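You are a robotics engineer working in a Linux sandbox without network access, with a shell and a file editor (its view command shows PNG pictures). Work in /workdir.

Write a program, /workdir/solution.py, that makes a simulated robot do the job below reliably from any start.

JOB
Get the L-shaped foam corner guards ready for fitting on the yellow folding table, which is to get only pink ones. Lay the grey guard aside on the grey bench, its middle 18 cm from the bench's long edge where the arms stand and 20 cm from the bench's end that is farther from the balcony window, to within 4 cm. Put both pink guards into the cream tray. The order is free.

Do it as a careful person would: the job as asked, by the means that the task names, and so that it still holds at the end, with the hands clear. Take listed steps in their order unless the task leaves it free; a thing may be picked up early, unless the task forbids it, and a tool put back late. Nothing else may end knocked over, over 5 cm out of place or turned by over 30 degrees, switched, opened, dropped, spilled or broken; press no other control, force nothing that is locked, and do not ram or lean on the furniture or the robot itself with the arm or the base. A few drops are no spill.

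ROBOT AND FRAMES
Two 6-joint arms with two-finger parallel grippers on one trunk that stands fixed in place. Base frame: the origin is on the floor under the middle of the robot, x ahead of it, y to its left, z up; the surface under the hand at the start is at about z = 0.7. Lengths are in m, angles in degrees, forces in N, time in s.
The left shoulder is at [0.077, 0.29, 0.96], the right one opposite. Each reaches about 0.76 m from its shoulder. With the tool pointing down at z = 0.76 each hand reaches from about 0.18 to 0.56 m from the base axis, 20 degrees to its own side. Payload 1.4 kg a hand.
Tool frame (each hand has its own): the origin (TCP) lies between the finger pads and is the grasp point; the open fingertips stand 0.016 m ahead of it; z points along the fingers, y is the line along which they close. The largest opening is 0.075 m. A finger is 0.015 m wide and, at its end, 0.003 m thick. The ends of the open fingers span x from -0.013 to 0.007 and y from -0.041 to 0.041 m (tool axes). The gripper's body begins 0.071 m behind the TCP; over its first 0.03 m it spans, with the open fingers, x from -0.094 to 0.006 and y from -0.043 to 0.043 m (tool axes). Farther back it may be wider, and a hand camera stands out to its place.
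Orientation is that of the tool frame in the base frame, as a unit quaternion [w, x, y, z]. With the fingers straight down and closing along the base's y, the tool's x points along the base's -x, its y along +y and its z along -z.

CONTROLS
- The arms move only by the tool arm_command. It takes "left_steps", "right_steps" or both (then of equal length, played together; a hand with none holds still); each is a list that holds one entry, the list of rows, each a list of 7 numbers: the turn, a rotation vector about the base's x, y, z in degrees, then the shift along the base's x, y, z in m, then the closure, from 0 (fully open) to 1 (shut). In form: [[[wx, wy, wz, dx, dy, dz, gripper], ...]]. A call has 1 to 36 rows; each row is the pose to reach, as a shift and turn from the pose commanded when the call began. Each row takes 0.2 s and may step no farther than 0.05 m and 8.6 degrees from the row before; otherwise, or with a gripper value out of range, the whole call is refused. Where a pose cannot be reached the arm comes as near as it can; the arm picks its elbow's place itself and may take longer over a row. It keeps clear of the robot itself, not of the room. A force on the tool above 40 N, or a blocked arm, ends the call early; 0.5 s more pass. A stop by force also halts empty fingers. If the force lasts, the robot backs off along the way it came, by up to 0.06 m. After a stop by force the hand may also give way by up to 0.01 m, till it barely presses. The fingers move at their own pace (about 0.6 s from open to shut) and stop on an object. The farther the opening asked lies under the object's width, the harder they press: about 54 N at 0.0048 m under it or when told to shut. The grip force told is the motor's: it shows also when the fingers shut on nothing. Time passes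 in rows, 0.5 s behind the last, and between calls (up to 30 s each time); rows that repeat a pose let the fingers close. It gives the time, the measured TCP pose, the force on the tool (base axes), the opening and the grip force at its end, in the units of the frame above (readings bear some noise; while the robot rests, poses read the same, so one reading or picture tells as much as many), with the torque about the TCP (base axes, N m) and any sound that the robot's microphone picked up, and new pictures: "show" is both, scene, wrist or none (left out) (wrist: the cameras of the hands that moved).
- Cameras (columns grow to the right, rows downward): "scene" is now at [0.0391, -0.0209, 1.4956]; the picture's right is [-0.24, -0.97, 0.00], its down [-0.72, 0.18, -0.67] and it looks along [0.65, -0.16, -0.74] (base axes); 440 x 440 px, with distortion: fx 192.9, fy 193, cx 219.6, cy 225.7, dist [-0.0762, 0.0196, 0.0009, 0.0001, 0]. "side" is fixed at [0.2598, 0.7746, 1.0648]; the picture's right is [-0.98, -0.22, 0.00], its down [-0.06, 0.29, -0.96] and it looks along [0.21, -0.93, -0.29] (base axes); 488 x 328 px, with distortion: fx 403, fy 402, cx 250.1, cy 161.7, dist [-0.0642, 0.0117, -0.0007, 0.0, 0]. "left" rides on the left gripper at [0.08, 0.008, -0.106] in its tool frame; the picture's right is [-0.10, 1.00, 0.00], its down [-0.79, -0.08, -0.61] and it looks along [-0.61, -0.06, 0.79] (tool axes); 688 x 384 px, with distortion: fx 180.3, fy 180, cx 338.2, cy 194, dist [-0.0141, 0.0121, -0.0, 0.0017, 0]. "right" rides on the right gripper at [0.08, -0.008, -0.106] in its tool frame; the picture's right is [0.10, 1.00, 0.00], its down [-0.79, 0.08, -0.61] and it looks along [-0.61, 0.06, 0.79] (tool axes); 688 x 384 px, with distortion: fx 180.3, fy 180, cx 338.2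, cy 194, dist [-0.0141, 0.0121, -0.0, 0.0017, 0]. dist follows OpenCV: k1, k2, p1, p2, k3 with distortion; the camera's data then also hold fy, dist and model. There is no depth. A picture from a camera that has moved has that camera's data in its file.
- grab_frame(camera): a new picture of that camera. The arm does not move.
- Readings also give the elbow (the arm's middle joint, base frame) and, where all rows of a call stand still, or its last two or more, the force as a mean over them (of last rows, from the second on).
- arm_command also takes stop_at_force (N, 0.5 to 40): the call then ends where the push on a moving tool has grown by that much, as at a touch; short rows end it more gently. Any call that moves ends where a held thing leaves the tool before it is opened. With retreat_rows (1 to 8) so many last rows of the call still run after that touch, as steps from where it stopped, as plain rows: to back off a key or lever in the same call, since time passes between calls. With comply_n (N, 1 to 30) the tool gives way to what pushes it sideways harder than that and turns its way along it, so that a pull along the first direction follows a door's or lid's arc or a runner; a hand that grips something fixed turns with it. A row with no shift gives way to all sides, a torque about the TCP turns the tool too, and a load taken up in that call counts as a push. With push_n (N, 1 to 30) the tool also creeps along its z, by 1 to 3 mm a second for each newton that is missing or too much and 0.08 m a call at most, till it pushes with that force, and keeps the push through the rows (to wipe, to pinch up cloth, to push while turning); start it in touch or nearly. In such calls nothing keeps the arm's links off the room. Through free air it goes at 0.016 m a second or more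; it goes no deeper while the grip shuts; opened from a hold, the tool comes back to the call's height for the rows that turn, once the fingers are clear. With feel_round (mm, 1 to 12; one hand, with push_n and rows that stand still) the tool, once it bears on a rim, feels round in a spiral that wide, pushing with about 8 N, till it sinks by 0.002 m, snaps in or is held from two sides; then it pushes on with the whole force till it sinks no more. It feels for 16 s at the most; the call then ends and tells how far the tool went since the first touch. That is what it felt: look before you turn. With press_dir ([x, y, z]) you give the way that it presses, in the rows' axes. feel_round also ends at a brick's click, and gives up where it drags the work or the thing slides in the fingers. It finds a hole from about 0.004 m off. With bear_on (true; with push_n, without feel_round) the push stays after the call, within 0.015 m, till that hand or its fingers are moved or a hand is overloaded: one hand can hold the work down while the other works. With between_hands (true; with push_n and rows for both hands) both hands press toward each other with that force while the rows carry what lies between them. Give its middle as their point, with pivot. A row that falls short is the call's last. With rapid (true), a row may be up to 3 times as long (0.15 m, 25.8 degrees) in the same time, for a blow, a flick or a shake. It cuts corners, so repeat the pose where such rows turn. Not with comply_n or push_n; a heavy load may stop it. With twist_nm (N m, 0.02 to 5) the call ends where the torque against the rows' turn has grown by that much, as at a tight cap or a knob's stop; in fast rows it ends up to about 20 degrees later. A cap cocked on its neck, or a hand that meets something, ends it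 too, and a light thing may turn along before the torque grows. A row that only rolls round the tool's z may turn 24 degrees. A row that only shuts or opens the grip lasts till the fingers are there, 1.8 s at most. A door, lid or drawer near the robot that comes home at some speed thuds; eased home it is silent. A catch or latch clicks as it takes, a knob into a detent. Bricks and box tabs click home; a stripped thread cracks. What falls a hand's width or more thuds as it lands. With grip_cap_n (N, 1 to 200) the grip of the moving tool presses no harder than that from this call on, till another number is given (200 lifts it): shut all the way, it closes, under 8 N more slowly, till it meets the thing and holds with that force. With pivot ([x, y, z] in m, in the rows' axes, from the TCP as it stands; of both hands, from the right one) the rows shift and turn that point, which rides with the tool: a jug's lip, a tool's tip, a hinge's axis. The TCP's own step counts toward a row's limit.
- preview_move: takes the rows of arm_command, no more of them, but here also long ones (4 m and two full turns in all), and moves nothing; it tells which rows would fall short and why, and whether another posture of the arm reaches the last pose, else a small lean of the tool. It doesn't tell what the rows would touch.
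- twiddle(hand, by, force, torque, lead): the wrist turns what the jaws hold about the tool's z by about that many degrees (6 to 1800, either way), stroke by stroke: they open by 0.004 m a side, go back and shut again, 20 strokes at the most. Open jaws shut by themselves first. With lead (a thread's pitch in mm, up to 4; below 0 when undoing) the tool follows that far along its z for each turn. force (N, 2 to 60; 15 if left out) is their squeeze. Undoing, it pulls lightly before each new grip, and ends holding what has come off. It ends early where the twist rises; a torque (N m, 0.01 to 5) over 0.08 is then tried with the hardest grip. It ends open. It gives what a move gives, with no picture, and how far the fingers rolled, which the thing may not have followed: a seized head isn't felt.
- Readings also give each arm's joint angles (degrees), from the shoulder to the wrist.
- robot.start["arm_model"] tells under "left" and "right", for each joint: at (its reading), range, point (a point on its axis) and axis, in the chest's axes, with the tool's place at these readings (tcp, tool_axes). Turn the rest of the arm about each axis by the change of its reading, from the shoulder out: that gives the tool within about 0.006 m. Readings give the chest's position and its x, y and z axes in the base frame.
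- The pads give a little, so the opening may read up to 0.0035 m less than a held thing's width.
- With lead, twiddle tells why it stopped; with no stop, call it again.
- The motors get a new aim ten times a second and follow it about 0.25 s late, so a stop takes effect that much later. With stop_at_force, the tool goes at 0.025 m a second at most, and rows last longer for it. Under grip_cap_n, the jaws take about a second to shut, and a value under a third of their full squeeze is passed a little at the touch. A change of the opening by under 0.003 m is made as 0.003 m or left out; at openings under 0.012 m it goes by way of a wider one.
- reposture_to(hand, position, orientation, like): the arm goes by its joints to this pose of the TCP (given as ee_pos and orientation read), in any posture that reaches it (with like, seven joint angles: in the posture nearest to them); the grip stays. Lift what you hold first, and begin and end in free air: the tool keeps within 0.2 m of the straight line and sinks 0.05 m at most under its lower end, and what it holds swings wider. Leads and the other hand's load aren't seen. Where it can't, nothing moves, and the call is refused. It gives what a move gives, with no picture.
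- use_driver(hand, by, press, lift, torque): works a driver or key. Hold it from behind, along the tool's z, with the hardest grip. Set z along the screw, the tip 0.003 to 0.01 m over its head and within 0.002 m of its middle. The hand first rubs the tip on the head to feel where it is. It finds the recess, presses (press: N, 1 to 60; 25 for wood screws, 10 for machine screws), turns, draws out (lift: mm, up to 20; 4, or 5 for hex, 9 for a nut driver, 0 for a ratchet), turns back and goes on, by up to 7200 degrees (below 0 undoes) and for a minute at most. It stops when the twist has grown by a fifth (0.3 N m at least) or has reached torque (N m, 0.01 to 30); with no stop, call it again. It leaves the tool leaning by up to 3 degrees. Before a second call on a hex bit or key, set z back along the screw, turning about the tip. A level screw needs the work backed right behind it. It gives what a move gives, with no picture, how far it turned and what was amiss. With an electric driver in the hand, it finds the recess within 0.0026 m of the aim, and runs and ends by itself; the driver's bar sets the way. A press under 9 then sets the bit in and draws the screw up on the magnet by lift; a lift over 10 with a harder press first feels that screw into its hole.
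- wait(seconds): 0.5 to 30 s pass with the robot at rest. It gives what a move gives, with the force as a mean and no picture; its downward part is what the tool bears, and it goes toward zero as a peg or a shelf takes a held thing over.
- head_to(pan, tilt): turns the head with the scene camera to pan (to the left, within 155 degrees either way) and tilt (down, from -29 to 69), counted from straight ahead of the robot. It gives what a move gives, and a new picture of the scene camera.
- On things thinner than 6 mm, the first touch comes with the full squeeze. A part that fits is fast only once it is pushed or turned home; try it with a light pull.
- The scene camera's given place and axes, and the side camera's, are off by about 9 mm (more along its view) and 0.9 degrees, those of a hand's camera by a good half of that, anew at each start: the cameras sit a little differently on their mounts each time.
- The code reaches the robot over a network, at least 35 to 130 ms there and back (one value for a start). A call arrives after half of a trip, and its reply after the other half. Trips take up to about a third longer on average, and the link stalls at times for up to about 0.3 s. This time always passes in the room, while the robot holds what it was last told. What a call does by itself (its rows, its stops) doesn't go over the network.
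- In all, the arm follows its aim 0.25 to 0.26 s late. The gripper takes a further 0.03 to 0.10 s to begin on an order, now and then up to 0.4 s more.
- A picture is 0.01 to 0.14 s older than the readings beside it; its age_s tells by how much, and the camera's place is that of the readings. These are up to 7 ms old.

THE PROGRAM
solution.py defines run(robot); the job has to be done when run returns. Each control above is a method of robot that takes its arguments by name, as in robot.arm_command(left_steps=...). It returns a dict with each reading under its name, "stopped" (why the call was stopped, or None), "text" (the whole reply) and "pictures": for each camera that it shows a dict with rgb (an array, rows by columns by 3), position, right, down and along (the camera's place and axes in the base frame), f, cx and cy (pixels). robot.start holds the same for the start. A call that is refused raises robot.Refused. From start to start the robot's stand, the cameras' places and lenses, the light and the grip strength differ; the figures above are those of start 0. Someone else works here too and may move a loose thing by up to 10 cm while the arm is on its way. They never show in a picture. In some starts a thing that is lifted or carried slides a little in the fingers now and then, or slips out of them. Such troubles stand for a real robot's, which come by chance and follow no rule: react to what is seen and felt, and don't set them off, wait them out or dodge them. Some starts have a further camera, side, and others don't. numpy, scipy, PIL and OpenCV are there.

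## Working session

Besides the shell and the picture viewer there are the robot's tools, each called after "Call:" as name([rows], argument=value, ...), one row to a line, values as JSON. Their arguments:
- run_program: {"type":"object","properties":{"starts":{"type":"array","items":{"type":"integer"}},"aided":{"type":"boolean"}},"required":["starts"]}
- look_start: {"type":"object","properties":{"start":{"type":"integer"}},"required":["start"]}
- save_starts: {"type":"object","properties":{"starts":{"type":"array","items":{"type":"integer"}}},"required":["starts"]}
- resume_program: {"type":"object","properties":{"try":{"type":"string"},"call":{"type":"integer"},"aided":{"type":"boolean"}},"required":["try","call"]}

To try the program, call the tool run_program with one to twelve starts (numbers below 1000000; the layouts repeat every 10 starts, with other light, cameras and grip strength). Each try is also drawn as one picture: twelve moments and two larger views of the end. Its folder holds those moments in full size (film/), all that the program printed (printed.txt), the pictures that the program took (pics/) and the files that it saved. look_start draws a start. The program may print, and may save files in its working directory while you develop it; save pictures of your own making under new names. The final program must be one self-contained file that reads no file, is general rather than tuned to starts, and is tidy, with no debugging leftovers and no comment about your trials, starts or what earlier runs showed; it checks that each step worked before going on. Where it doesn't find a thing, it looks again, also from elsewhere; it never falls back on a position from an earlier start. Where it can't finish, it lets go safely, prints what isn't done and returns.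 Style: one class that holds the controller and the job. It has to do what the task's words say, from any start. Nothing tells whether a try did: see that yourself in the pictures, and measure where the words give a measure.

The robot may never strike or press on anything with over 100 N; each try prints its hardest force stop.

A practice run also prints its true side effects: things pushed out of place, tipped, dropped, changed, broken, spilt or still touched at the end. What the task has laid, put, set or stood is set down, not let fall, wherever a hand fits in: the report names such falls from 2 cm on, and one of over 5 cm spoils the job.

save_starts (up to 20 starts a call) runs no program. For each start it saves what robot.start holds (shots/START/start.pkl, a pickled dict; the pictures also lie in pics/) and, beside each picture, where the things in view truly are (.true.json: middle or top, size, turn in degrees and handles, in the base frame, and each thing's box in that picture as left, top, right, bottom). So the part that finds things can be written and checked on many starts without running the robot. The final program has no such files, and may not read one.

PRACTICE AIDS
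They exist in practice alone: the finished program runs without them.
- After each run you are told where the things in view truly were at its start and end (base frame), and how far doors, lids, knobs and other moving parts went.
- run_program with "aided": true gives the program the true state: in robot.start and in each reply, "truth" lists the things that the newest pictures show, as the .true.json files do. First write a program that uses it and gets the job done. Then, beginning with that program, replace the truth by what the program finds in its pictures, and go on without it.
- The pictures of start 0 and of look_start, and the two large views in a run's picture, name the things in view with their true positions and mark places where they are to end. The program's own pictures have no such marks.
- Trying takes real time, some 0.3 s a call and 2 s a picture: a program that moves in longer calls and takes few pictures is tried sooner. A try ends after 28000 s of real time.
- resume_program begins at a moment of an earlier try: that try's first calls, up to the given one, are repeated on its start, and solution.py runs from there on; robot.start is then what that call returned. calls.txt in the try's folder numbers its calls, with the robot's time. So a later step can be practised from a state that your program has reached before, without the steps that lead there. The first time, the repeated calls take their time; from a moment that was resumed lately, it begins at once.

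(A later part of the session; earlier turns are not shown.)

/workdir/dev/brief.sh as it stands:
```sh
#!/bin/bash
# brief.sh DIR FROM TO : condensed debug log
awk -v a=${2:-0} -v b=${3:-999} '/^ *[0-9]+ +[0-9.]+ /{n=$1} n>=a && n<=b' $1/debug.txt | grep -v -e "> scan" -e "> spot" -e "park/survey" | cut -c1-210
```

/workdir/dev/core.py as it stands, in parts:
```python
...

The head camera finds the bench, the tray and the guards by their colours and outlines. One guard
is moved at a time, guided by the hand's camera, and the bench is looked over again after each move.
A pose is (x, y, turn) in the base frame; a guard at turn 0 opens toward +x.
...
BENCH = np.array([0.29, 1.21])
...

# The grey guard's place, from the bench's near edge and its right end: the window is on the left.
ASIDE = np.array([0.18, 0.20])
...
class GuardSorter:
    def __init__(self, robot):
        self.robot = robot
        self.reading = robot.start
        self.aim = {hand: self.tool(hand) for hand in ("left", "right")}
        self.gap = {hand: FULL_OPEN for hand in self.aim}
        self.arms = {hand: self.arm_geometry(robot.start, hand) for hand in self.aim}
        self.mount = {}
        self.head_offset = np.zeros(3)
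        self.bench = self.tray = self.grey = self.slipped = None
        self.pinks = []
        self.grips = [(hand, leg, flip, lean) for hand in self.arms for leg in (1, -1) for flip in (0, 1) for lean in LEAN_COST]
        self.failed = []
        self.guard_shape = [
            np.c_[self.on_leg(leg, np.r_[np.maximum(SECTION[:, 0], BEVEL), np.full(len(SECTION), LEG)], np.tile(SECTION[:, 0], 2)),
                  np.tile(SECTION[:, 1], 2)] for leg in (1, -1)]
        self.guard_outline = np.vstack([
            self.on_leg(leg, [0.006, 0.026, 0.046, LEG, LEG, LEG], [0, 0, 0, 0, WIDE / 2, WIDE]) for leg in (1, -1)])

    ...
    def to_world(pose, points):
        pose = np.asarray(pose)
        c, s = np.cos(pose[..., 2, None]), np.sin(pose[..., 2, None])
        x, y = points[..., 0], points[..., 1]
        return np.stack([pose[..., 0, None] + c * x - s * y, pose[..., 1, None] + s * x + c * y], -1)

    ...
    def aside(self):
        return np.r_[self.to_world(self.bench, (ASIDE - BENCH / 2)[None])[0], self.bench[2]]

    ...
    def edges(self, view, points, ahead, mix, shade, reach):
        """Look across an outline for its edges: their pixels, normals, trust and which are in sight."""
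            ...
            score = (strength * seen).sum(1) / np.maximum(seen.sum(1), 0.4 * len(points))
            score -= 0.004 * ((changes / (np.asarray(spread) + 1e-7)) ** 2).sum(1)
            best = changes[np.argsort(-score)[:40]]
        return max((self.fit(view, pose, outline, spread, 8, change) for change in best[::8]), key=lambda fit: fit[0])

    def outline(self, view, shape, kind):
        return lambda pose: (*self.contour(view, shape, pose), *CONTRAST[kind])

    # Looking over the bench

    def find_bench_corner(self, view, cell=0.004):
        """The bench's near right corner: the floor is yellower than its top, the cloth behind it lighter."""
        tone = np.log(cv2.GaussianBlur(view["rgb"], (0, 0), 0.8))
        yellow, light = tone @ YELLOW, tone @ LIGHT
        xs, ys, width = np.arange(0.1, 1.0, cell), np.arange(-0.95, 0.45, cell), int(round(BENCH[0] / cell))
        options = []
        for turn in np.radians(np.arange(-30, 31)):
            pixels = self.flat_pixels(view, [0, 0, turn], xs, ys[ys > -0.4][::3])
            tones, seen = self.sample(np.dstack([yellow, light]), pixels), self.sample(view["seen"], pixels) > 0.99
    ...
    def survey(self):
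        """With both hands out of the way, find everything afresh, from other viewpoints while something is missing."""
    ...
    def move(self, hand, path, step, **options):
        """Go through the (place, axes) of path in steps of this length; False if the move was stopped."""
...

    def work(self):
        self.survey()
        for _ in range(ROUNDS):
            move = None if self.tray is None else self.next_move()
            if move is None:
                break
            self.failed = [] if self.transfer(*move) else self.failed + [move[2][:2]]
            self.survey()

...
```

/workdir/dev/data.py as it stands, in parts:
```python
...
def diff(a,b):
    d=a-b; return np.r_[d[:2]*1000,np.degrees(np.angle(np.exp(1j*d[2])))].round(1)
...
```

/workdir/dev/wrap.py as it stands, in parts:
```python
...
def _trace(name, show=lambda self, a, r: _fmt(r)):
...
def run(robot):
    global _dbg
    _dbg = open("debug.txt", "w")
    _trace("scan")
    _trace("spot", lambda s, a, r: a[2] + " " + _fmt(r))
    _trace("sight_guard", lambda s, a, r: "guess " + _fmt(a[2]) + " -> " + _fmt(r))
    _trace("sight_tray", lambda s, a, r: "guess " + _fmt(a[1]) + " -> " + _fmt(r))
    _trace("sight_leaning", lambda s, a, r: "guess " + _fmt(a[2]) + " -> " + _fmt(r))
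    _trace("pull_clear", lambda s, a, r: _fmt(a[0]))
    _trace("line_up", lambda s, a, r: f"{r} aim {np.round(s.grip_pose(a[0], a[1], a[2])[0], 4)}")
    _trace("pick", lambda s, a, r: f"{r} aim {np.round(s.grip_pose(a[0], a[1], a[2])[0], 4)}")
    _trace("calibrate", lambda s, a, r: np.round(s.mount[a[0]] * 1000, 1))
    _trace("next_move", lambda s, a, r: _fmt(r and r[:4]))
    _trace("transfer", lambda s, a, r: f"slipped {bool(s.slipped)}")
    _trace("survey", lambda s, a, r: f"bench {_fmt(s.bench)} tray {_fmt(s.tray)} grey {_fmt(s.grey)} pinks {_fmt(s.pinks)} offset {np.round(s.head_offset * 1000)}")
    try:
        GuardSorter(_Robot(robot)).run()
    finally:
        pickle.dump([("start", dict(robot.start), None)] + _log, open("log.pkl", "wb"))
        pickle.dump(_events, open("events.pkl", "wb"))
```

```bash
cd /workdir && python - <<'EOF'
p='dev/core.py'
s=open(p).read()
def rep(old,new):
    global s
    assert s.count(old)==1,(s.count(old),old)
    s=s.replace(old,new)
rep("The head camera finds the bench, the tray and the guards by their colours and outlines. One guard\nis moved at a time, guided by the hand's camera, and the bench is looked over again after each move.",
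    "The head camera finds the window, the bench, the tray and the guards by their colours and outlines. One\nguard is moved at a time, guided by the hand's camera, and the bench is looked over again after each move.")
rep("# The grey guard's place, from the bench's near edge and its right end: the window is on the left.",
    "# The grey guard's place, from the bench's near edge and from its end that is farther from the window.")
rep("self.bench = self.tray = self.grey = self.slipped = None","self.window = self.bench = self.tray = self.grey = self.slipped = None")
rep("        return np.r_[self.to_world(self.bench, (ASIDE - BENCH / 2)[None])[0], self.bench[2]]",
    "        return np.r_[self.to_world(self.bench, (ASIDE - BENCH / 2) * [[1, self.window]])[0], self.bench[2]]")
rep('''    # Looking over the bench

''','''    # Looking around

    def find_window(self):
        """The window's side, 1 for left and -1 for right: above eye level a wall is plain, a window full of upright edges."""
        def busyness(side):
            self.reading = self.robot.head_to(pan=90 * side, tilt=0)
            picture = self.reading["pictures"]["scene"]
            tone = np.log(cv2.GaussianBlur(np.float32(picture["rgb"][..., 2]), (0, 0), 1.5) + 6)
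            return np.abs(np.diff(tone[int(picture["cy"] - 0.3 * picture["f"]):int(picture["cy"])])).mean()
        return max((1, -1), key=busyness)

''')
rep('''    def work(self):
        self.survey()
''','''    def work(self):
        self.window = self.find_window()
        self.survey()
''')
open(p,'w').write(s)
p='dev/wrap.py'
s=open(p).read()
rep('    _trace("scan")\n','    _trace("scan")\n    _trace("find_window")\n')
open(p,'w').write(s)
EOF
cat dev/core.py dev/wrap.py > solution.py && python -m py_compile solution.py && echo ok
```

```text
ok
```

Call:
run_program(starts=[213,214,215,216,217,218,219,220,204,205], aided=true)

```text
start 213: the program ran to its end; ended at 124 s after 53 calls; force stops 0; side effects: none; picture: runs/047_start213/film.png
truly, at the start (base frame, m): spare corner guard middle [0.512, -0.08, 0.719], turned -90.0 degrees; grey bench top [0.465, 0.105, 0.7], turned -90.0 degrees; corner guard middle [0.492, 0.12, 0.717], turned -90.0 degrees; guard tray middle [0.49, -0.08, 0.717], turned -90.0 degrees; corner guard middle [0.512, 0.28, 0.717], turned -90.0 degrees
truly, at the end (base frame, m): spare corner guard middle [0.498, -0.296, 0.717], turned -84.0 degrees; grey bench top [0.465, 0.105, 0.7], turned -90.0 degrees; corner guard middle [0.448, -0.037, 0.719], turned -43.0 degrees; guard tray middle [0.49, -0.08, 0.717], turned -90.0 degrees; corner guard middle [0.458, -0.117, 0.719], turned -149.0 degrees
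Done: the grey guard lies aside and both pink guards are in the tray.

start 214: the program ran to its end; ended at 162 s after 66 calls; force stops 0; side effects: none; picture: runs/047_start214/film.png
truly, at the start (base frame, m): spare corner guard middle [0.562, -0.08, 0.719], turned -90.0 degrees; grey bench top [0.515, 0.105, 0.7], turned -90.0 degrees; corner guard middle [0.542, 0.12, 0.717], turned -90.0 degrees; guard tray middle [0.54, -0.08, 0.717], turned -90.0 degrees; corner guard middle [0.562, 0.28, 0.717], turned -90.0 degrees
truly, at the end (base frame, m): spare corner guard middle [0.55, -0.296, 0.717], turned -88.0 degrees; grey bench top [0.515, 0.105, 0.7], turned -90.0 degrees; corner guard middle [0.496, -0.045, 0.719], turned -123.0 degrees; guard tray middle [0.537, -0.079, 0.717], turned -90.0 degrees; corner guard middle [0.559, -0.107, 0.719], turned -70.0 degrees
Done: the grey guard lies aside and both pink guards are in the tray.

start 215: the program ran to its end; ended at 161 s after 66 calls; force stops 0; side effects: none; picture: runs/047_start215/film.png
truly, at the start (base frame, m): spare corner guard middle [0.512, -0.13, 0.719], turned -90.0 degrees; grey bench top [0.465, 0.055, 0.7], turned -90.0 degrees; corner guard middle [0.492, 0.07, 0.717], turned -90.0 degrees; guard tray middle [0.49, -0.13, 0.717], turned -90.0 degrees; corner guard middle [0.512, 0.23, 0.717], turned -90.0 degrees
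truly, at the end (base frame, m): spare corner guard middle [0.501, -0.336, 0.717], turned -82.0 degrees; grey bench top [0.465, 0.055, 0.7], turned -90.0 degrees; corner guard middle [0.458, -0.082, 0.719], turned -138.0 degrees; guard tray middle [0.49, -0.13, 0.717], turned -90.0 degrees; corner guard middle [0.514, -0.147, 0.719], turned -88.0 degrees
Done: the grey guard lies aside and both pink guards are in the tray.

start 216: the program ran to its end; ended at 154 s after 67 calls; force stops 0; side effects: none; picture: runs/047_start216/film.png
truly, at the start (base frame, m): spare corner guard middle [0.512, -0.08, 0.719], turned -90.0 degrees; grey bench top [0.465, 0.105, 0.7], turned -90.0 degrees; corner guard middle [0.492, 0.12, 0.717], turned -90.0 degrees; guard tray middle [0.49, -0.08, 0.717], turned -90.0 degrees; corner guard middle [0.512, 0.28, 0.717], turned -90.0 degrees
truly, at the end (base frame, m): spare corner guard middle [0.494, -0.296, 0.717], turned -88.0 degrees; grey bench top [0.465, 0.105, 0.7], turned -90.0 degrees; corner guard middle [0.451, -0.034, 0.719], turned -47.0 degrees; guard tray middle [0.49, -0.08, 0.717], turned -90.0 degrees; corner guard middle [0.512, -0.107, 0.719], turned -104.0 degrees
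truly, parts that move: inner table legs turns from 0 (shut) to 60 (open) degrees: -0 at the start, -0 to -0 on the way, -0 at the end
Done: the grey guard lies aside and both pink guards are in the tray.

start 217: the program ran to its end; ended at 160 s after 67 calls; force stops 0; side effects: none; picture: runs/047_start217/film.png
truly, at the start (base frame, m): spare corner guard middle [0.562, -0.08, 0.719], turned -90.0 degrees; grey bench top [0.515, 0.105, 0.7], turned -90.0 degrees; corner guard middle [0.542, 0.12, 0.717], turned -90.0 degrees; guard tray middle [0.54, -0.08, 0.717], turned -90.0 degrees; corner guard middle [0.562, 0.28, 0.717], turned -90.0 degrees
truly, at the end (base frame, m): spare corner guard middle [0.547, -0.296, 0.717], turned -89.0 degrees; grey bench top [0.515, 0.105, 0.7], turned -90.0 degrees; corner guard middle [0.498, -0.04, 0.719], turned -133.0 degrees; guard tray middle [0.539, -0.08, 0.717], turned -90.0 degrees; corner guard middle [0.566, -0.1, 0.719], turned -89.0 degrees
Done: the grey guard lies aside and both pink guards are in the tray.

start 218: the program ran to its end; ended at 162 s after 67 calls; force stops 0; side effects: none; picture: runs/047_start218/film.png
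truly, at the start (base frame, m): spare corner guard middle [0.512, -0.13, 0.719], turned -90.0 degrees; grey bench top [0.465, 0.055, 0.7], turned -90.0 degrees; corner guard middle [0.492, 0.07, 0.717], turned -90.0 degrees; guard tray middle [0.49, -0.13, 0.717], turned -90.0 degrees; corner guard middle [0.512, 0.23, 0.717], turned -90.0 degrees
truly, at the end (base frame, m): spare corner guard middle [0.502, -0.346, 0.717], turned -88.0 degrees; grey bench top [0.465, 0.055, 0.7], turned -90.0 degrees; corner guard middle [0.446, -0.09, 0.719], turned -129.0 degrees; guard tray middle [0.49, -0.13, 0.717], turned -90.0 degrees; corner guard middle [0.508, -0.154, 0.719], turned -72.0 degrees
truly, parts that move: inner table legs turns from 0 (shut) to 60 (open) degrees: -0 at the start, -0 to -0 on the way, -0 at the end
Done: the grey guard lies aside and both pink guards are in the tray.

start 219: the program ran to its end; ended at 158 s after 68 calls; force stops 0; side effects: none; picture: runs/047_start219/film.png
truly, at the start (base frame, m): spare corner guard middle [0.512, -0.13, 0.719], turned -90.0 degrees; grey bench top [0.465, 0.055, 0.7], turned -90.0 degrees; corner guard middle [0.492, 0.07, 0.717], turned -90.0 degrees; guard tray middle [0.49, -0.13, 0.717], turned -90.0 degrees; corner guard middle [0.512, 0.23, 0.717], turned -90.0 degrees
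truly, at the end (base frame, m): spare corner guard middle [0.498, -0.326, 0.717], turned -85.0 degrees; grey bench top [0.465, 0.055, 0.7], turned -90.0 degrees; corner guard middle [0.458, -0.083, 0.719], turned -137.0 degrees; guard tray middle [0.49, -0.13, 0.717], turned -90.0 degrees; corner guard middle [0.518, -0.148, 0.719], turned -90.0 degrees
truly, parts that move: inner table legs turns from 0 (shut) to 60 (open) degrees: -0 at the start, -0 to -0 on the way, -0 at the end; outer table legs turns from 0 (shut) to 120 (open) degrees: -0 at the start, -0 to -0 on the way, -0 at the end
Done: the grey guard lies aside and both pink guards are in the tray.

start 220: the program ran to its end; ended at 153 s after 64 calls; force stops 0; side effects: none; picture: runs/047_start220/film.png
truly, at the start (base frame, m): spare corner guard middle [0.512, -0.08, 0.719], turned -90.0 degrees; grey bench top [0.465, 0.105, 0.7], turned -90.0 degrees; corner guard middle [0.492, 0.12, 0.717], turned -90.0 degrees; guard tray middle [0.49, -0.08, 0.717], turned -90.0 degrees; corner guard middle [0.512, 0.28, 0.717], turned -90.0 degrees
truly, at the end (base frame, m): spare corner guard middle [0.497, -0.309, 0.717], turned -89.0 degrees; grey bench top [0.465, 0.105, 0.7], turned -90.0 degrees; corner guard middle [0.451, -0.035, 0.719], turned -45.0 degrees; guard tray middle [0.49, -0.081, 0.717], turned -90.0 degrees; corner guard middle [0.517, -0.111, 0.719], turned -106.0 degrees
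truly, parts that move: spray bottle trigger turns from 0 (shut) to 20 (open) degrees: -0 at the start, -0 to -0 on the way, -0 at the end; inner table legs turns from 0 (shut) to 60 (open) degrees: -0 at the start, -0 to -0 on the way, -0 at the end
Done: the grey guard lies aside and both pink guards are in the tray.

start 204: the program ran to its end; ended at 238 s after 92 calls; force stops 0; side effects: none; picture: runs/047_start204/film.png
truly, at the start (base frame, m): spare corner guard middle [0.562, -0.08, 0.719], turned -90.0 degrees; grey bench top [0.515, 0.105, 0.7], turned -90.0 degrees; corner guard middle [0.542, 0.12, 0.717], turned -90.0 degrees; guard tray middle [0.54, -0.08, 0.717], turned -90.0 degrees; corner guard middle [0.562, 0.28, 0.717], turned -90.0 degrees
truly, at the end (base frame, m): spare corner guard middle [0.545, -0.295, 0.717], turned -88.0 degrees; grey bench top [0.515, 0.105, 0.7], turned -90.0 degrees; corner guard middle [0.501, -0.041, 0.719], turned -132.0 degrees; guard tray middle [0.54, -0.08, 0.717], turned -90.0 degrees; corner guard middle [0.568, -0.102, 0.719], turned -88.0 degrees
Done: the grey guard lies aside and both pink guards are in the tray.

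start 205: the program ran to its end; ended at 158 s after 65 calls; force stops 0; side effects: none; picture: runs/047_start205/film.png
truly, at the start (base frame, m): spare corner guard middle [0.512, -0.13, 0.719], turned -90.0 degrees; grey bench top [0.465, 0.055, 0.7], turned -90.0 degrees; corner guard middle [0.492, 0.07, 0.717], turned -90.0 degrees; guard tray middle [0.49, -0.13, 0.717], turned -90.0 degrees; corner guard middle [0.512, 0.23, 0.717], turned -90.0 degrees
truly, at the end (base frame, m): spare corner guard middle [0.505, -0.337, 0.717], turned -90.0 degrees; grey bench top [0.465, 0.055, 0.7], turned -90.0 degrees; corner guard middle [0.447, -0.092, 0.719], turned -130.0 degrees; guard tray middle [0.491, -0.132, 0.717], turned -90.0 degrees; corner guard middle [0.517, -0.154, 0.719], turned -88.0 degrees
truly, parts that move: spray bottle trigger turns from 0 (shut) to 20 (open) degrees: -0 at the start, -0 to -0 on the way, -0 at the end; inner table legs turns from 0 (shut) to 60 (open) degrees: -0 at the start, -0 to -0 on the way, -0 at the end
Done: the grey guard lies aside and both pink guards are in the tray.
```

```bash
cd /workdir && for d in runs/047_*; do echo "== $d: lost $(grep -c 'TEXT.*left the tool' $d/debug.txt) window $(grep find_window $d/debug.txt | grep '>' | awk '{print $3}') heads $(grep -c head_to $d/debug.txt) moves $(grep -c '> transfer' $d/debug.txt)"; done; dev/brief.sh runs/047_start219 0 24 | cut -c1-200
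```

```text
== runs/047_start204: lost 1 window 1 heads 9 moves 6
== runs/047_start205: lost 0 window 1 heads 7 moves 4
== runs/047_start213: lost 0 window 1 heads 6 moves 3
== runs/047_start214: lost 0 window 1 heads 7 moves 4
== runs/047_start215: lost 0 window 1 heads 7 moves 4
== runs/047_start216: lost 0 window 1 heads 7 moves 4
== runs/047_start217: lost 0 window 1 heads 7 moves 4
== runs/047_start218: lost 0 window 1 heads 7 moves 4
== runs/047_start219: lost 0 window 1 heads 7 moves 4
== runs/047_start220: lost 1 window 1 heads 7 moves 4
  1    2.3 head_to {'pan': 90, 'tilt': 0}
      truth spare corner guard [0.512, -0.13, 0.719] 0.0 90
      truth corner guard [0.492, 0.07, 0.717] 0.0 90
      truth guard tray [0.49, -0.13, 0.717] 0.0 0
      truth corner guard [0.512, 0.23, 0.717] 0.0 90
  2    5.4 head_to {'pan': -90, 'tilt': 0}
      truth spare corner guard [0.512, -0.13, 0.719] 0.0 90
      truth corner guard [0.492, 0.07, 0.717] 0.0 90
      truth guard tray [0.49, -0.13, 0.717] 0.0 0
      truth corner guard [0.512, 0.23, 0.717] 0.0 90
      > find_window 1
  5   13.0 head_to {'pan': -8, 'tilt': 55}
      truth spare corner guard [0.512, -0.13, 0.719] 0.0 90
      truth corner guard [0.492, 0.07, 0.717] 0.0 90
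      truth guard tray [0.49, -0.13, 0.717] 0.0 0
      truth corner guard [0.512, 0.23, 0.717] 0.0 90
      > survey bench [0.4757 0.0611 -1.1] tray [0.4965 -0.1336 -1.3] grey [0.5203 -0.1344 0.8] pinks ([0.5039 0.0653 -1.0], [0.5271 0.2240 -0.5]) offset [0. 0. 0.]
      > next_move (grey, [0.5203 -0.1344 0.8], (right, 1, 0, 25), [0.5027 -0.3445 -1.1])
  6   19.2 calibrate/transfer    right  [ 0.424  -0.1041  0.8999] [-3.6, -3.8, -1.1] 0.066 0.0 
      > calibrate [-0.4  3.1 -6.4]
  7   21.5 hover/transfer        right  [ 0.4835 -0.1273  0.8475] [-5.6, -2.1, 0.2] 0.066 0.0 
  8   22.7 hover/transfer        right  [ 0.5098 -0.1167  0.8081] [-5.8, -0.8, 1.2] 0.066 0.1 
      > sight_guard guess [0.5203 -0.1344 0.8] -> ([0.5096 -0.1255 -3.6], 0.007)
  9   24.6 close_in/transfer     right  [ 0.5232 -0.1034  0.7718] [-4.9, -1.8, 2.0] 0.066 0.1 
      > sight_guard guess [0.5096 -0.1255 -3.6] -> ([0.5071 -0.1219 -3.2], 0.008)
 10   26.6 pick/transfer         right  [ 0.5233 -0.0944  0.7343] [0.3, -0.2, 2.3] 0.066 0.0 
 11   27.5 pick/transfer         right  [ 0.5148 -0.0987  0.7269] [1.8, 0.4, 0.8] 0.066 0.0 
 12   31.4 set_gap/pick          right  [ 0.5149 -0.0988  0.7261] [3.1, 0.9, 0.0] 0.029 8.2 
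      > pick True aim [ 0.5191 -0.0974  0.7326]
 13   33.3 carry/transfer        right  [ 0.5162 -0.0989  0.7876] [-0.7, -0.6, -2.5] 0.0262 5.9 
 14   36.4 carry/transfer        right  [ 0.5044 -0.3057  0.7701] [-3.9, 1.5, 0.1] 0.0262 4.8 
 15   37.6 set_down/transfer     right  [ 0.5007 -0.3073  0.748 ] [-0.3, 0.2, 2.3] 0.0262 5.0 
 16   38.7 set_down/transfer     right  [ 0.5001 -0.3073  0.7337] [0.2, 0.8, 1.6] 0.0262 5.0 
 17   40.1 set_gap/let_go        right  [ 0.5006 -0.3073  0.7337] [0.5, 0.6, 2.3] 0.0462 0.1 
      > transfer slipped False
 21   48.5 head_to {'pan': -8, 'tilt': 55}
      truth spare corner guard [0.498, -0.326, 0.717] 5.0 90
      truth corner guard [0.492, 0.07, 0.717] 0.0 90
      truth guard tray [0.49, -0.13, 0.717] 0.0 0
      truth corner guard [0.512, 0.23, 0.717] 0.0 90
      > survey bench [0.4647 0.0698 -1.2] tray [0.4854 -0.1240 -1.0] grey [0.4896 -0.3179 5.0] pinks ([0.4942 0.0746 3.8], [0.5143 0.2321 -0.9]) offset [-11.   9.   0.]
      > next_move (pink, [0.4942 0.0746 3.8], (left, -1, 0, 30), [0.4563 -0.0735 314.0])
 22   57.4 calibrate/transfer    left   [0.412  0.1017 0.9001] [-3.8, 3.2, -0.2] 0.066 0.0 
      > calibrate [ 1.4  2.  -4.4]
 23   59.7 hover/transfer        left   [0.4586 0.0744 0.8468] [-4.5, 0.8, 0.3] 0.066 0.0 
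 24   60.9 hover/transfer        left   [0.4862 0.0599 0.8072] [-4.3, 1.1, 0.7] 0.066 0.1 
      > sight_guard guess [0.4942 0.0746 3.8] -> ([0.4976 0.0653 -3.6], 0.006)
```

```bash
cd /workdir && python - <<'EOF'
import glob,re,numpy as np
rows=[]
for f in sorted(glob.glob('runs/0[34]*/debug.txt')):
    t=open(f).read()
    tr=re.findall(r'truth spare corner guard \[([^\]]*)\]',t)
    tray=re.findall(r'truth guard tray \[([^\]]*)\]',t)
    sv=re.findall(r'> survey bench \[([^\]]*)\] tray \[[^\]]*\] grey \[([^\]]*)\]',t)
    if not tr or not sv or not tray: continue
    g=np.array(eval(tr[-1]))[:2]; t0=np.array(eval(tray[0]))[:2]
    goal=t0+[0.01,-0.22]
    b=np.array(sv[-1][0].split(),float); gs=np.array(sv[-1][1].split(),float)
    a=np.radians(b[2]); R=np.array([[np.cos(a),-np.sin(a)],[np.sin(a),np.cos(a)]])
    est=gs[:2]-(b[:2]+R@[0.035,-0.405])
    rows.append((*(g-goal),*(est-(g-goal))))
r=np.array(rows)*1000
print(len(r),'true miss max',np.linalg.norm(r[:,:2],axis=1).max().round(1),'mean',r[:,:2].mean(0).round(1),'sd',r[:,:2].std(0).round(1))
print('head error mean',r[:,2:].mean(0).round(1),'sd',r[:,2:].std(0).round(1),'max',np.linalg.norm(r[:,2:],axis=1).max().round(1))
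print(np.sort(np.linalg.norm(r[:,:2],axis=1))[-8:].round(1))
EOF
```

```text
43 true miss max 24.1 mean [-0.5  5. ] sd [3.4 7.8]
head error mean [2.6 0.5] sd [1.9 3.5] max 10.2
[13.9 14.  14.1 14.3 14.9 19.1 21.  24.1]
```

```bash
cd /workdir && cp dev/core.py solution.py && cp dev/core.py dev/final_v9.py && python -m py_compile solution.py && (python -m pyflakes solution.py 2>/dev/null; true) && md5sum solution.py && grep -n -i -E "truth|open\(|pickle|debug|trial|start [0-9]" solution.py; python - <<'EOF'
import re,ast
s=open('/workdir/solution.py').read()
t=ast.parse(s)
names=[n.name for n in ast.walk(t) if isinstance(n,ast.FunctionDef)]
print('unused methods',[n for n in names if len(re.findall(r'\b'+n+r'\b',s))<2 and n!='__init__'])
consts=set(re.findall(r'\b[A-Z][A-Z_]+\b',s))
print('unused consts',[c for c in consts if len(re.findall(r'\b'+c+r'\b',s))<2 and 'cv2.'+c not in s])
print('classes',[n.name for n in t.body if isinstance(n,ast.ClassDef)],'longest line',max(map(len,s.split('\n'))))
EOF
ls runs | sed 's/.*_start//' | sort -n | uniq | tr '\n' ' '
```

```text
0ffcdc3a053292d6704078d6610049db  solution.py
unused methods []
unused consts []
classes ['GuardSorter'] longest line 144
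0 1 2 3 4 5 6 7 8 9 10 11 12 13 14 15 16 17 18 19 20 21 22 23 24 100 101 102 103 104 105 106 107 108 109 110 111 112 113 114 115 116 117 118 119 120 121 122 123 124 125 126 127 128 129 130 131 132 133 134 135 136 137 138 139 140 141 142 143 144 145 146 149 150 151 152 153 156 163 173 183 200 201 202 203 204 205 206 207 208 209 210 211 212 213 214 215 216 217 218 219 220 523 734 2000 3101 4202 5303 6404 7505 8606 9707 10808 11909 14143 16182 22367 27181 31410 40003 50006 57724 66025 73206 86028 91599 
```

Call:
run_program(starts=[70010,70121,70232,70343,70454,70565,70676,70787,70898,70909,71013,71127], aided=false)

```text
start 70010: the program ran to its end; ended at 158 s after 67 calls; force stops 0; side effects: none; picture: runs/048_start70010/film.png
truly, at the start (base frame, m): spare corner guard middle [0.512, -0.08, 0.719], turned -90.0 degrees; grey bench top [0.465, 0.105, 0.7], turned -90.0 degrees; corner guard middle [0.492, 0.12, 0.717], turned -90.0 degrees; guard tray middle [0.49, -0.08, 0.717], turned -90.0 degrees; corner guard middle [0.512, 0.28, 0.717], turned -90.0 degrees
truly, at the end (base frame, m): spare corner guard middle [0.503, -0.306, 0.717], turned -93.0 degrees; grey bench top [0.465, 0.105, 0.7], turned -90.0 degrees; corner guard middle [0.451, -0.037, 0.719], turned -44.0 degrees; guard tray middle [0.49, -0.08, 0.717], turned -90.0 degrees; corner guard middle [0.517, -0.107, 0.719], turned -106.0 degrees
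truly, parts that move: spray bottle trigger turns from 0 (shut) to 20 (open) degrees: -0 at the start, -0 to -0 on the way, -0 at the end; inner table legs turns from 0 (shut) to 60 (open) degrees: -0 at the start, -0 to -0 on the way, -0 at the end
Done: the grey guard lies aside and both pink guards are in the tray.

start 70121: the program ran to its end; ended at 159 s after 66 calls; force stops 0; side effects: none; picture: runs/048_start70121/film.png
truly, at the start (base frame, m): spare corner guard middle [0.562, -0.08, 0.719], turned -90.0 degrees; grey bench top [0.515, 0.105, 0.7], turned -90.0 degrees; corner guard middle [0.542, 0.12, 0.717], turned -90.0 degrees; guard tray middle [0.54, -0.08, 0.717], turned -90.0 degrees; corner guard middle [0.562, 0.28, 0.717], turned -90.0 degrees
truly, at the end (base frame, m): spare corner guard middle [0.547, -0.297, 0.717], turned -87.0 degrees; grey bench top [0.515, 0.105, 0.7], turned -90.0 degrees; corner guard middle [0.497, -0.043, 0.719], turned -133.0 degrees; guard tray middle [0.54, -0.08, 0.717], turned -90.0 degrees; corner guard middle [0.569, -0.101, 0.719], turned -90.0 degrees
Done: the grey guard lies aside and both pink guards are in the tray.

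start 70232: the program ran to its end; ended at 160 s after 66 calls; force stops 0; side effects: none; picture: runs/048_start70232/film.png
truly, at the start (base frame, m): spare corner guard middle [0.512, -0.13, 0.719], turned -90.0 degrees; grey bench top [0.465, 0.055, 0.7], turned -90.0 degrees; corner guard middle [0.492, 0.07, 0.717], turned -90.0 degrees; guard tray middle [0.49, -0.13, 0.717], turned -90.0 degrees; corner guard middle [0.512, 0.23, 0.717], turned -90.0 degrees
truly, at the end (base frame, m): spare corner guard middle [0.505, -0.35, 0.717], turned -89.0 degrees; grey bench top [0.465, 0.055, 0.7], turned -90.0 degrees; corner guard middle [0.458, -0.092, 0.719], turned -105.0 degrees; guard tray middle [0.489, -0.13, 0.717], turned -90.0 degrees; corner guard middle [0.522, -0.159, 0.719], turned -89.0 degrees
truly, parts that move: inner table legs turns from 0 (shut) to 60 (open) degrees: -0 at the start, -0 to -0 on the way, -0 at the end
Done: the grey guard lies aside and both pink guards are in the tray.

start 70343: the program ran to its end; ended at 128 s after 52 calls; force stops 0; side effects: none; picture: runs/048_start70343/film.png
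truly, at the start (base frame, m): spare corner guard middle [0.512, -0.08, 0.719], turned -90.0 degrees; grey bench top [0.465, 0.105, 0.7], turned -90.0 degrees; corner guard middle [0.492, 0.12, 0.717], turned -90.0 degrees; guard tray middle [0.49, -0.08, 0.717], turned -90.0 degrees; corner guard middle [0.512, 0.28, 0.717], turned -90.0 degrees
truly, at the end (base frame, m): spare corner guard middle [0.496, -0.297, 0.717], turned -88.0 degrees; grey bench top [0.465, 0.105, 0.7], turned -90.0 degrees; corner guard middle [0.451, -0.04, 0.719], turned -45.0 degrees; guard tray middle [0.491, -0.081, 0.717], turned -90.0 degrees; corner guard middle [0.459, -0.114, 0.719], turned -140.0 degrees
Done: the grey guard lies aside and both pink guards are in the tray.

start 70454: the program ran to its end; ended at 157 s after 64 calls; force stops 0; side effects: none; picture: runs/048_start70454/film.png
truly, at the start (base frame, m): spare corner guard middle [0.562, -0.08, 0.719], turned -90.0 degrees; grey bench top [0.515, 0.105, 0.7], turned -90.0 degrees; corner guard middle [0.542, 0.12, 0.717], turned -90.0 degrees; guard tray middle [0.54, -0.08, 0.717], turned -90.0 degrees; corner guard middle [0.562, 0.28, 0.717], turned -90.0 degrees
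truly, at the end (base frame, m): spare corner guard middle [0.545, -0.305, 0.717], turned -88.0 degrees; grey bench top [0.515, 0.105, 0.7], turned -90.0 degrees; corner guard middle [0.493, -0.042, 0.719], turned -135.0 degrees; guard tray middle [0.54, -0.08, 0.717], turned -90.0 degrees; corner guard middle [0.566, -0.1, 0.719], turned -89.0 degrees
Done: the grey guard lies aside and both pink guards are in the tray.

start 70565: the program ran to its end; ended at 158 s after 67 calls; force stops 0; side effects: none; picture: runs/048_start70565/film.png
truly, at the start (base frame, m): spare corner guard middle [0.512, -0.13, 0.719], turned -90.0 degrees; grey bench top [0.465, 0.055, 0.7], turned -90.0 degrees; corner guard middle [0.492, 0.07, 0.717], turned -90.0 degrees; guard tray middle [0.49, -0.13, 0.717], turned -90.0 degrees; corner guard middle [0.512, 0.23, 0.717], turned -90.0 degrees
truly, at the end (base frame, m): spare corner guard middle [0.502, -0.336, 0.717], turned -82.0 degrees; grey bench top [0.465, 0.055, 0.7], turned -90.0 degrees; corner guard middle [0.463, -0.081, 0.719], turned -138.0 degrees; guard tray middle [0.489, -0.129, 0.717], turned -90.0 degrees; corner guard middle [0.517, -0.151, 0.719], turned -89.0 degrees
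truly, parts that move: inner table legs turns from 0 (shut) to 60 (open) degrees: -0 at the start, -0 to -0 on the way, -0 at the end
Done: the grey guard lies aside and both pink guards are in the tray.

start 70676: the program ran to its end; ended at 184 s after 78 calls; force stops 0; side effects: none; picture: runs/048_start70676/film.png
truly, at the start (base frame, m): spare corner guard middle [0.512, -0.08, 0.719], turned -90.0 degrees; grey bench top [0.465, 0.105, 0.7], turned -90.0 degrees; corner guard middle [0.492, 0.12, 0.717], turned -90.0 degrees; guard tray middle [0.49, -0.08, 0.717], turned -90.0 degrees; corner guard middle [0.512, 0.28, 0.717], turned -90.0 degrees
truly, at the end (base frame, m): spare corner guard middle [0.494, -0.306, 0.717], turned -161.0 degrees; grey bench top [0.465, 0.105, 0.7], turned -90.0 degrees; corner guard middle [0.453, -0.035, 0.719], turned -45.0 degrees; guard tray middle [0.491, -0.08, 0.717], turned -90.0 degrees; corner guard middle [0.522, -0.105, 0.719], turned -104.0 degrees
truly, parts that move: spray bottle trigger turns from 0 (shut) to 20 (open) degrees: -0 at the start, -0 to -0 on the way, -0 at the end; inner table legs turns from 0 (shut) to 60 (open) degrees: -0 at the start, -0 to -0 on the way, -0 at the end
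Done: the grey guard lies aside and both pink guards are in the tray.

start 70787: the program ran to its end; ended at 161 s after 67 calls; force stops 0; side effects: none; picture: runs/048_start70787/film.png
truly, at the start (base frame, m): spare corner guard middle [0.562, -0.08, 0.719], turned -90.0 degrees; grey bench top [0.515, 0.105, 0.7], turned -90.0 degrees; corner guard middle [0.542, 0.12, 0.717], turned -90.0 degrees; guard tray middle [0.54, -0.08, 0.717], turned -90.0 degrees; corner guard middle [0.562, 0.28, 0.717], turned -90.0 degrees
truly, at the end (base frame, m): spare corner guard middle [0.555, -0.299, 0.717], turned -88.0 degrees; grey bench top [0.515, 0.105, 0.7], turned -90.0 degrees; corner guard middle [0.497, -0.042, 0.719], turned -131.0 degrees; guard tray middle [0.539, -0.08, 0.717], turned -90.0 degrees; corner guard middle [0.566, -0.104, 0.719], turned -90.0 degrees
truly, parts that move: spray bottle trigger turns from 0 (shut) to 20 (open) degrees: -0 at the start, -0 to -0 on the way, -0 at the end
Done: the grey guard lies aside and both pink guards are in the tray.

start 70898: the program ran to its end; ended at 163 s after 66 calls; force stops 0; side effects: none; picture: runs/048_start70898/film.png
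truly, at the start (base frame, m): spare corner guard middle [0.512, -0.13, 0.719], turned -90.0 degrees; grey bench top [0.465, 0.055, 0.7], turned -90.0 degrees; corner guard middle [0.492, 0.07, 0.717], turned -90.0 degrees; guard tray middle [0.49, -0.13, 0.717], turned -90.0 degrees; corner guard middle [0.512, 0.23, 0.717], turned -90.0 degrees
truly, at the end (base frame, m): spare corner guard middle [0.502, -0.345, 0.717], turned -84.0 degrees; grey bench top [0.465, 0.055, 0.7], turned -90.0 degrees; corner guard middle [0.458, -0.094, 0.719], turned -106.0 degrees; guard tray middle [0.49, -0.13, 0.717], turned -90.0 degrees; corner guard middle [0.521, -0.154, 0.719], turned -90.0 degrees
Done: the grey guard lies aside and both pink guards are in the tray.

start 70909: the program ran to its end; ended at 163 s after 66 calls; force stops 0; side effects: none; picture: runs/048_start70909/film.png
truly, at the start (base frame, m): spare corner guard middle [0.512, -0.13, 0.719], turned -90.0 degrees; grey bench top [0.465, 0.055, 0.7], turned -90.0 degrees; corner guard middle [0.492, 0.07, 0.717], turned -90.0 degrees; guard tray middle [0.49, -0.13, 0.717], turned -90.0 degrees; corner guard middle [0.512, 0.23, 0.717], turned -90.0 degrees
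truly, at the end (base frame, m): spare corner guard middle [0.498, -0.34, 0.717], turned -84.0 degrees; grey bench top [0.465, 0.055, 0.7], turned -90.0 degrees; corner guard middle [0.46, -0.08, 0.719], turned -138.0 degrees; guard tray middle [0.49, -0.13, 0.717], turned -90.0 degrees; corner guard middle [0.522, -0.151, 0.719], turned -76.0 degrees
truly, parts that move: inner table legs turns from 0 (shut) to 60 (open) degrees: -0 at the start, -0 to -0 on the way, -0 at the end
Done: the grey guard lies aside and both pink guards are in the tray.

start 71013: the program ran to its end; ended at 131 s after 52 calls; force stops 0; side effects: none; picture: runs/048_start71013/film.png
truly, at the start (base frame, m): spare corner guard middle [0.512, -0.08, 0.719], turned -90.0 degrees; grey bench top [0.465, 0.105, 0.7], turned -90.0 degrees; corner guard middle [0.492, 0.12, 0.717], turned -90.0 degrees; guard tray middle [0.49, -0.08, 0.717], turned -90.0 degrees; corner guard middle [0.512, 0.28, 0.717], turned -90.0 degrees
truly, at the end (base frame, m): spare corner guard middle [0.501, -0.293, 0.717], turned -87.0 degrees; grey bench top [0.465, 0.105, 0.7], turned -90.0 degrees; corner guard middle [0.453, -0.039, 0.719], turned -45.0 degrees; guard tray middle [0.49, -0.081, 0.717], turned -90.0 degrees; corner guard middle [0.458, -0.113, 0.719], turned -142.0 degrees
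Done: the grey guard lies aside and both pink guards are in the tray.

start 71127: the program ran to its end; ended at 160 s after 67 calls; force stops 0; side effects: none; picture: runs/048_start71127/film.png
truly, at the start (base frame, m): spare corner guard middle [0.562, -0.08, 0.719], turned -90.0 degrees; grey bench top [0.515, 0.105, 0.7], turned -90.0 degrees; corner guard middle [0.542, 0.12, 0.717], turned -90.0 degrees; guard tray middle [0.54, -0.08, 0.717], turned -90.0 degrees; corner guard middle [0.562, 0.28, 0.717], turned -90.0 degrees
truly, at the end (base frame, m): spare corner guard middle [0.545, -0.297, 0.717], turned -89.0 degrees; grey bench top [0.515, 0.105, 0.7], turned -90.0 degrees; corner guard middle [0.495, -0.041, 0.719], turned -132.0 degrees; guard tray middle [0.54, -0.08, 0.717], turned -90.0 degrees; corner guard middle [0.57, -0.102, 0.719], turned -87.0 degrees
Done: the grey guard lies aside and both pink guards are in the tray.
```

View /workdir/runs/048_start70676/film.png

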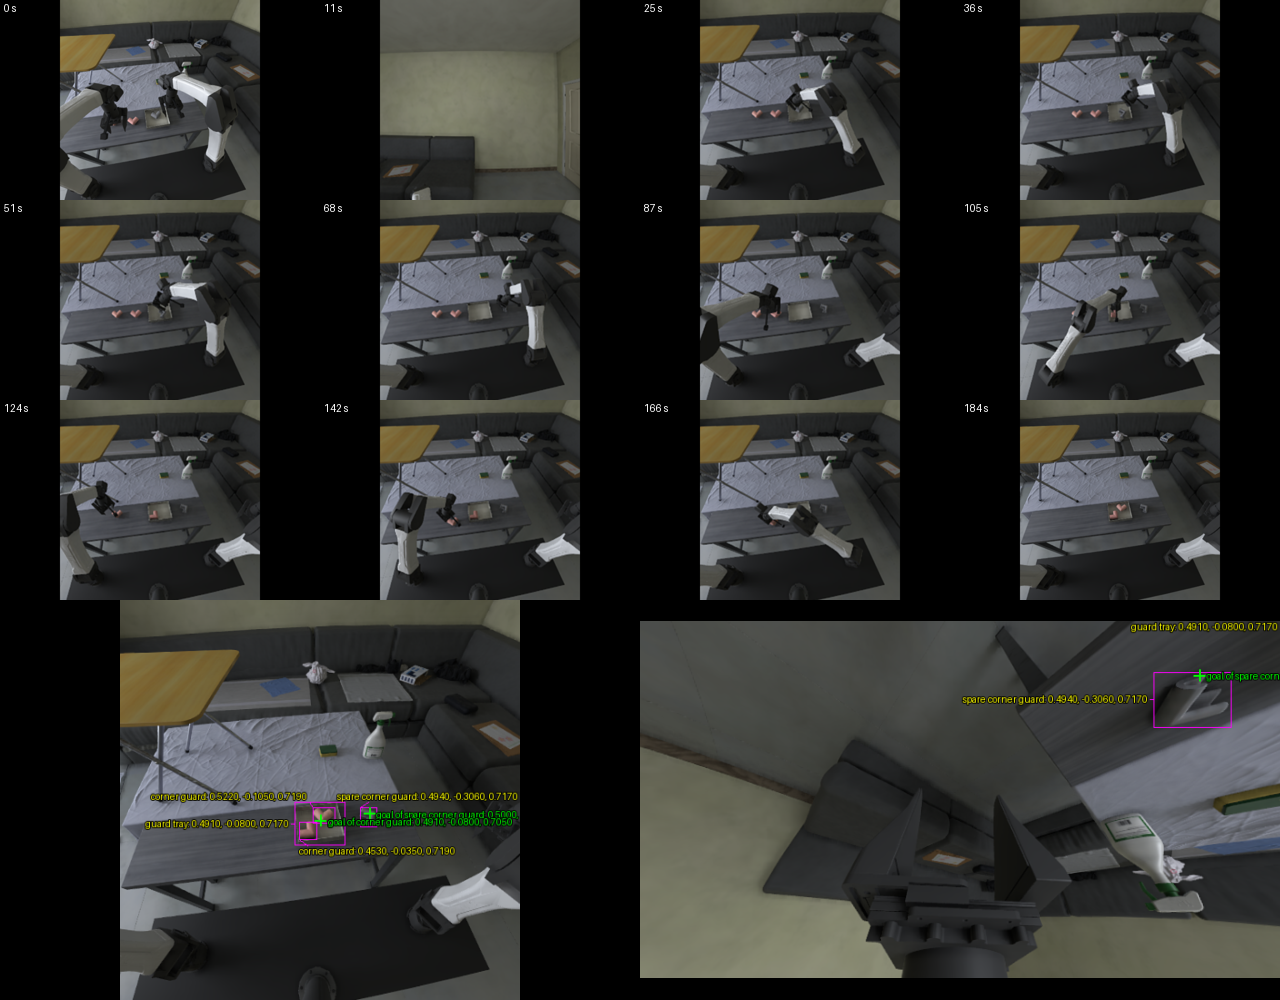

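```bash
cd /workdir && cat dev/heads.py; cat runs/048_start70676/calls.txt | tr '\n' ';' | cut -c1-2500; echo; ls runs/048_start70676/pics | tr '\n' ' '
```

```text
import sys, glob
from PIL import Image, ImageDraw
rows = []
for d in sys.argv[1:]:
    fs = sorted(glob.glob(f'runs/{d}/pics/*_scene.png'))[1:]
    row = []
    for f in fs:
        im = Image.open(f).convert('RGB'); w, h = im.size
        c = im.crop((int(w*.25), int(h*.42), int(w*.75), int(h*.68))).resize((320, 166), Image.LANCZOS)
        ImageDraw.Draw(c).text((4, 4), f'{d[9:]} {f.split("/")[-1][:3]}', fill='yellow'); row.append(c)
    rows += [row[i:i + 4] for i in range(0, len(row), 4)]
W = Image.new('RGB', (1280, 166 * len(rows)))
for j, r in enumerate(rows):
    for i, c in enumerate(r): W.paste(c, (320 * i, 166 * j))
W.save('/tmp/a.png')
1 2.2 s head_to;2 5.4 s head_to;3 8.1 s arm_command;4 10.9 s arm_command;5 12.9 s head_to;6 19.1 s arm_command;7 21.4 s arm_command;8 22.6 s arm_command;9 24.7 s arm_command;10 26.7 s arm_command;11 30.5 s arm_command;12 32.4 s arm_command;13 34.5 s arm_command;14 35.9 s arm_command;15 36.8 s arm_command;16 38.6 s arm_command;17 42.7 s arm_command;18 43.8 s head_to;19 51.1 s arm_command;20 52.3 s arm_command;21 54.4 s arm_command;22 56.4 s arm_command;23 57.4 s arm_command;24 61.2 s arm_command;25 62.6 s arm_command;26 65.5 s arm_command;27 66.7 s arm_command;28 67.6 s arm_command;29 69.0 s arm_command;30 70.3 s arm_command;31 72.3 s arm_command;32 76.8 s arm_command;33 77.8 s head_to;34 86.7 s arm_command;35 89.0 s arm_command;36 90.2 s arm_command;37 92.5 s arm_command;38 94.4 s arm_command;39 98.2 s arm_command;40 100.7 s arm_command;41 102.4 s arm_command;42 105.3 s arm_command;43 106.8 s arm_command;44 107.8 s arm_command;45 109.1 s arm_command;46 110.5 s arm_command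;47 112.5 s arm_command;48 116.4 s arm_command;49 117.5 s head_to;50 123.9 s arm_command;51 125.0 s arm_command;52 127.2 s arm_command;53 129.2 s arm_command;54 130.1 s arm_command;55 134.1 s arm_command;56 135.3 s arm_command;57 137.7 s arm_command;58 138.8 s arm_command;59 139.8 s arm_command;60 141.2 s arm_command;61 142.5 s arm_command;62 144.4 s arm_command;63 147.6 s arm_command;64 148.7 s head_to;65 156.5 s arm_command;66 157.7 s arm_command;67 159.8 s arm_command;68 161.7 s arm_command;69 165.6 s arm_command;70 167.7 s arm_command;71 170.1 s arm_command;72 173.0 s arm_command;73 174.3 s arm_command;74 176.1 s arm_command;75 177.4 s arm_command;76 179.3 s arm_command;77 182.9 s arm_command;78 183.9 s head_to;

000_left.json 000_left.png 000_right.json 000_right.png 000_scene.json 000_scene.png 000_side.json 000_side.png 001_scene.json 001_scene.png 002_scene.json 002_scene.png 006_scene.json 006_scene.png 007_right.json 007_right.png 010_right.json 010_right.png 011_right.json 011_right.png 024_scene.json 024_scene.png 027_right.json 027_right.png 028_right.json 028_right.png 044_scene.json 044_scene.png 045_left.json 045_left.png 048_left.json 048_left.png 049_left.json 049_left.png 055_left.json 055_left.png 065_scene.json 065_scene.png 068_left.json 068_left.png 069_left.json 069_left.png 083_scene.json 083_scene.png 086_right.json 086_right.png 087_right.json 087_right.png 092_right.json 092_right.png 100_scene.json 100_scene.png 
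```

```bash
cd /workdir && cat > dev/ends.py <<'EOF'
import sys, glob
from PIL import Image, ImageDraw
tiles=[]
def tile(f,label):
    im=Image.open(f).convert('RGB'); w,h=im.size
    c=im.crop((int(w*.33),int(h*.44),int(w*.75),int(h*.68))).resize((320,183),Image.LANCZOS)
    c=c.point(lambda v:min(255,int(v*1.5)))
    ImageDraw.Draw(c).text((4,4),label,fill='yellow'); tiles.append(c)
for d in sorted(glob.glob(f'runs/{sys.argv[1]}_*')):
    tile(sorted(glob.glob(d+'/pics/*_scene.png'))[-1],d.split('start')[1]+' end')
for f in sys.argv[2:]: tile(f,f.split('start')[1])
W=Image.new('RGB',(1280,183*((len(tiles)+3)//4)))
for i,c in enumerate(tiles): W.paste(c,(320*(i%4),183*(i//4)))
W.save('/tmp/a.png')
EOF
python dev/ends.py 048 runs/048_start70676/pics/006_scene.png runs/048_start70676/pics/024_scene.png runs/048_start70676/pics/044_scene.png; for d in runs/048_*; do echo -n "$d heads: "; grep head_to $d/calls.txt | awk '{printf "%s ",$1}'; echo; done
```

```text
runs/048_start70010 heads: 1 2 5 21 37 52 67 
runs/048_start70121 heads: 1 2 5 20 36 51 66 
runs/048_start70232 heads: 1 2 5 21 37 52 66 
runs/048_start70343 heads: 1 2 5 20 36 52 
runs/048_start70454 heads: 1 2 5 20 35 50 64 
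runs/048_start70565 heads: 1 2 5 21 37 52 67 
runs/048_start70676 heads: 1 2 5 18 33 49 64 78 
runs/048_start70787 heads: 1 2 5 21 37 52 67 
runs/048_start70898 heads: 1 2 5 20 36 51 66 
runs/048_start70909 heads: 1 2 5 21 37 52 66 
runs/048_start71013 heads: 1 2 5 21 37 52 
runs/048_start71127 heads: 1 2 5 21 38 53 67 
```

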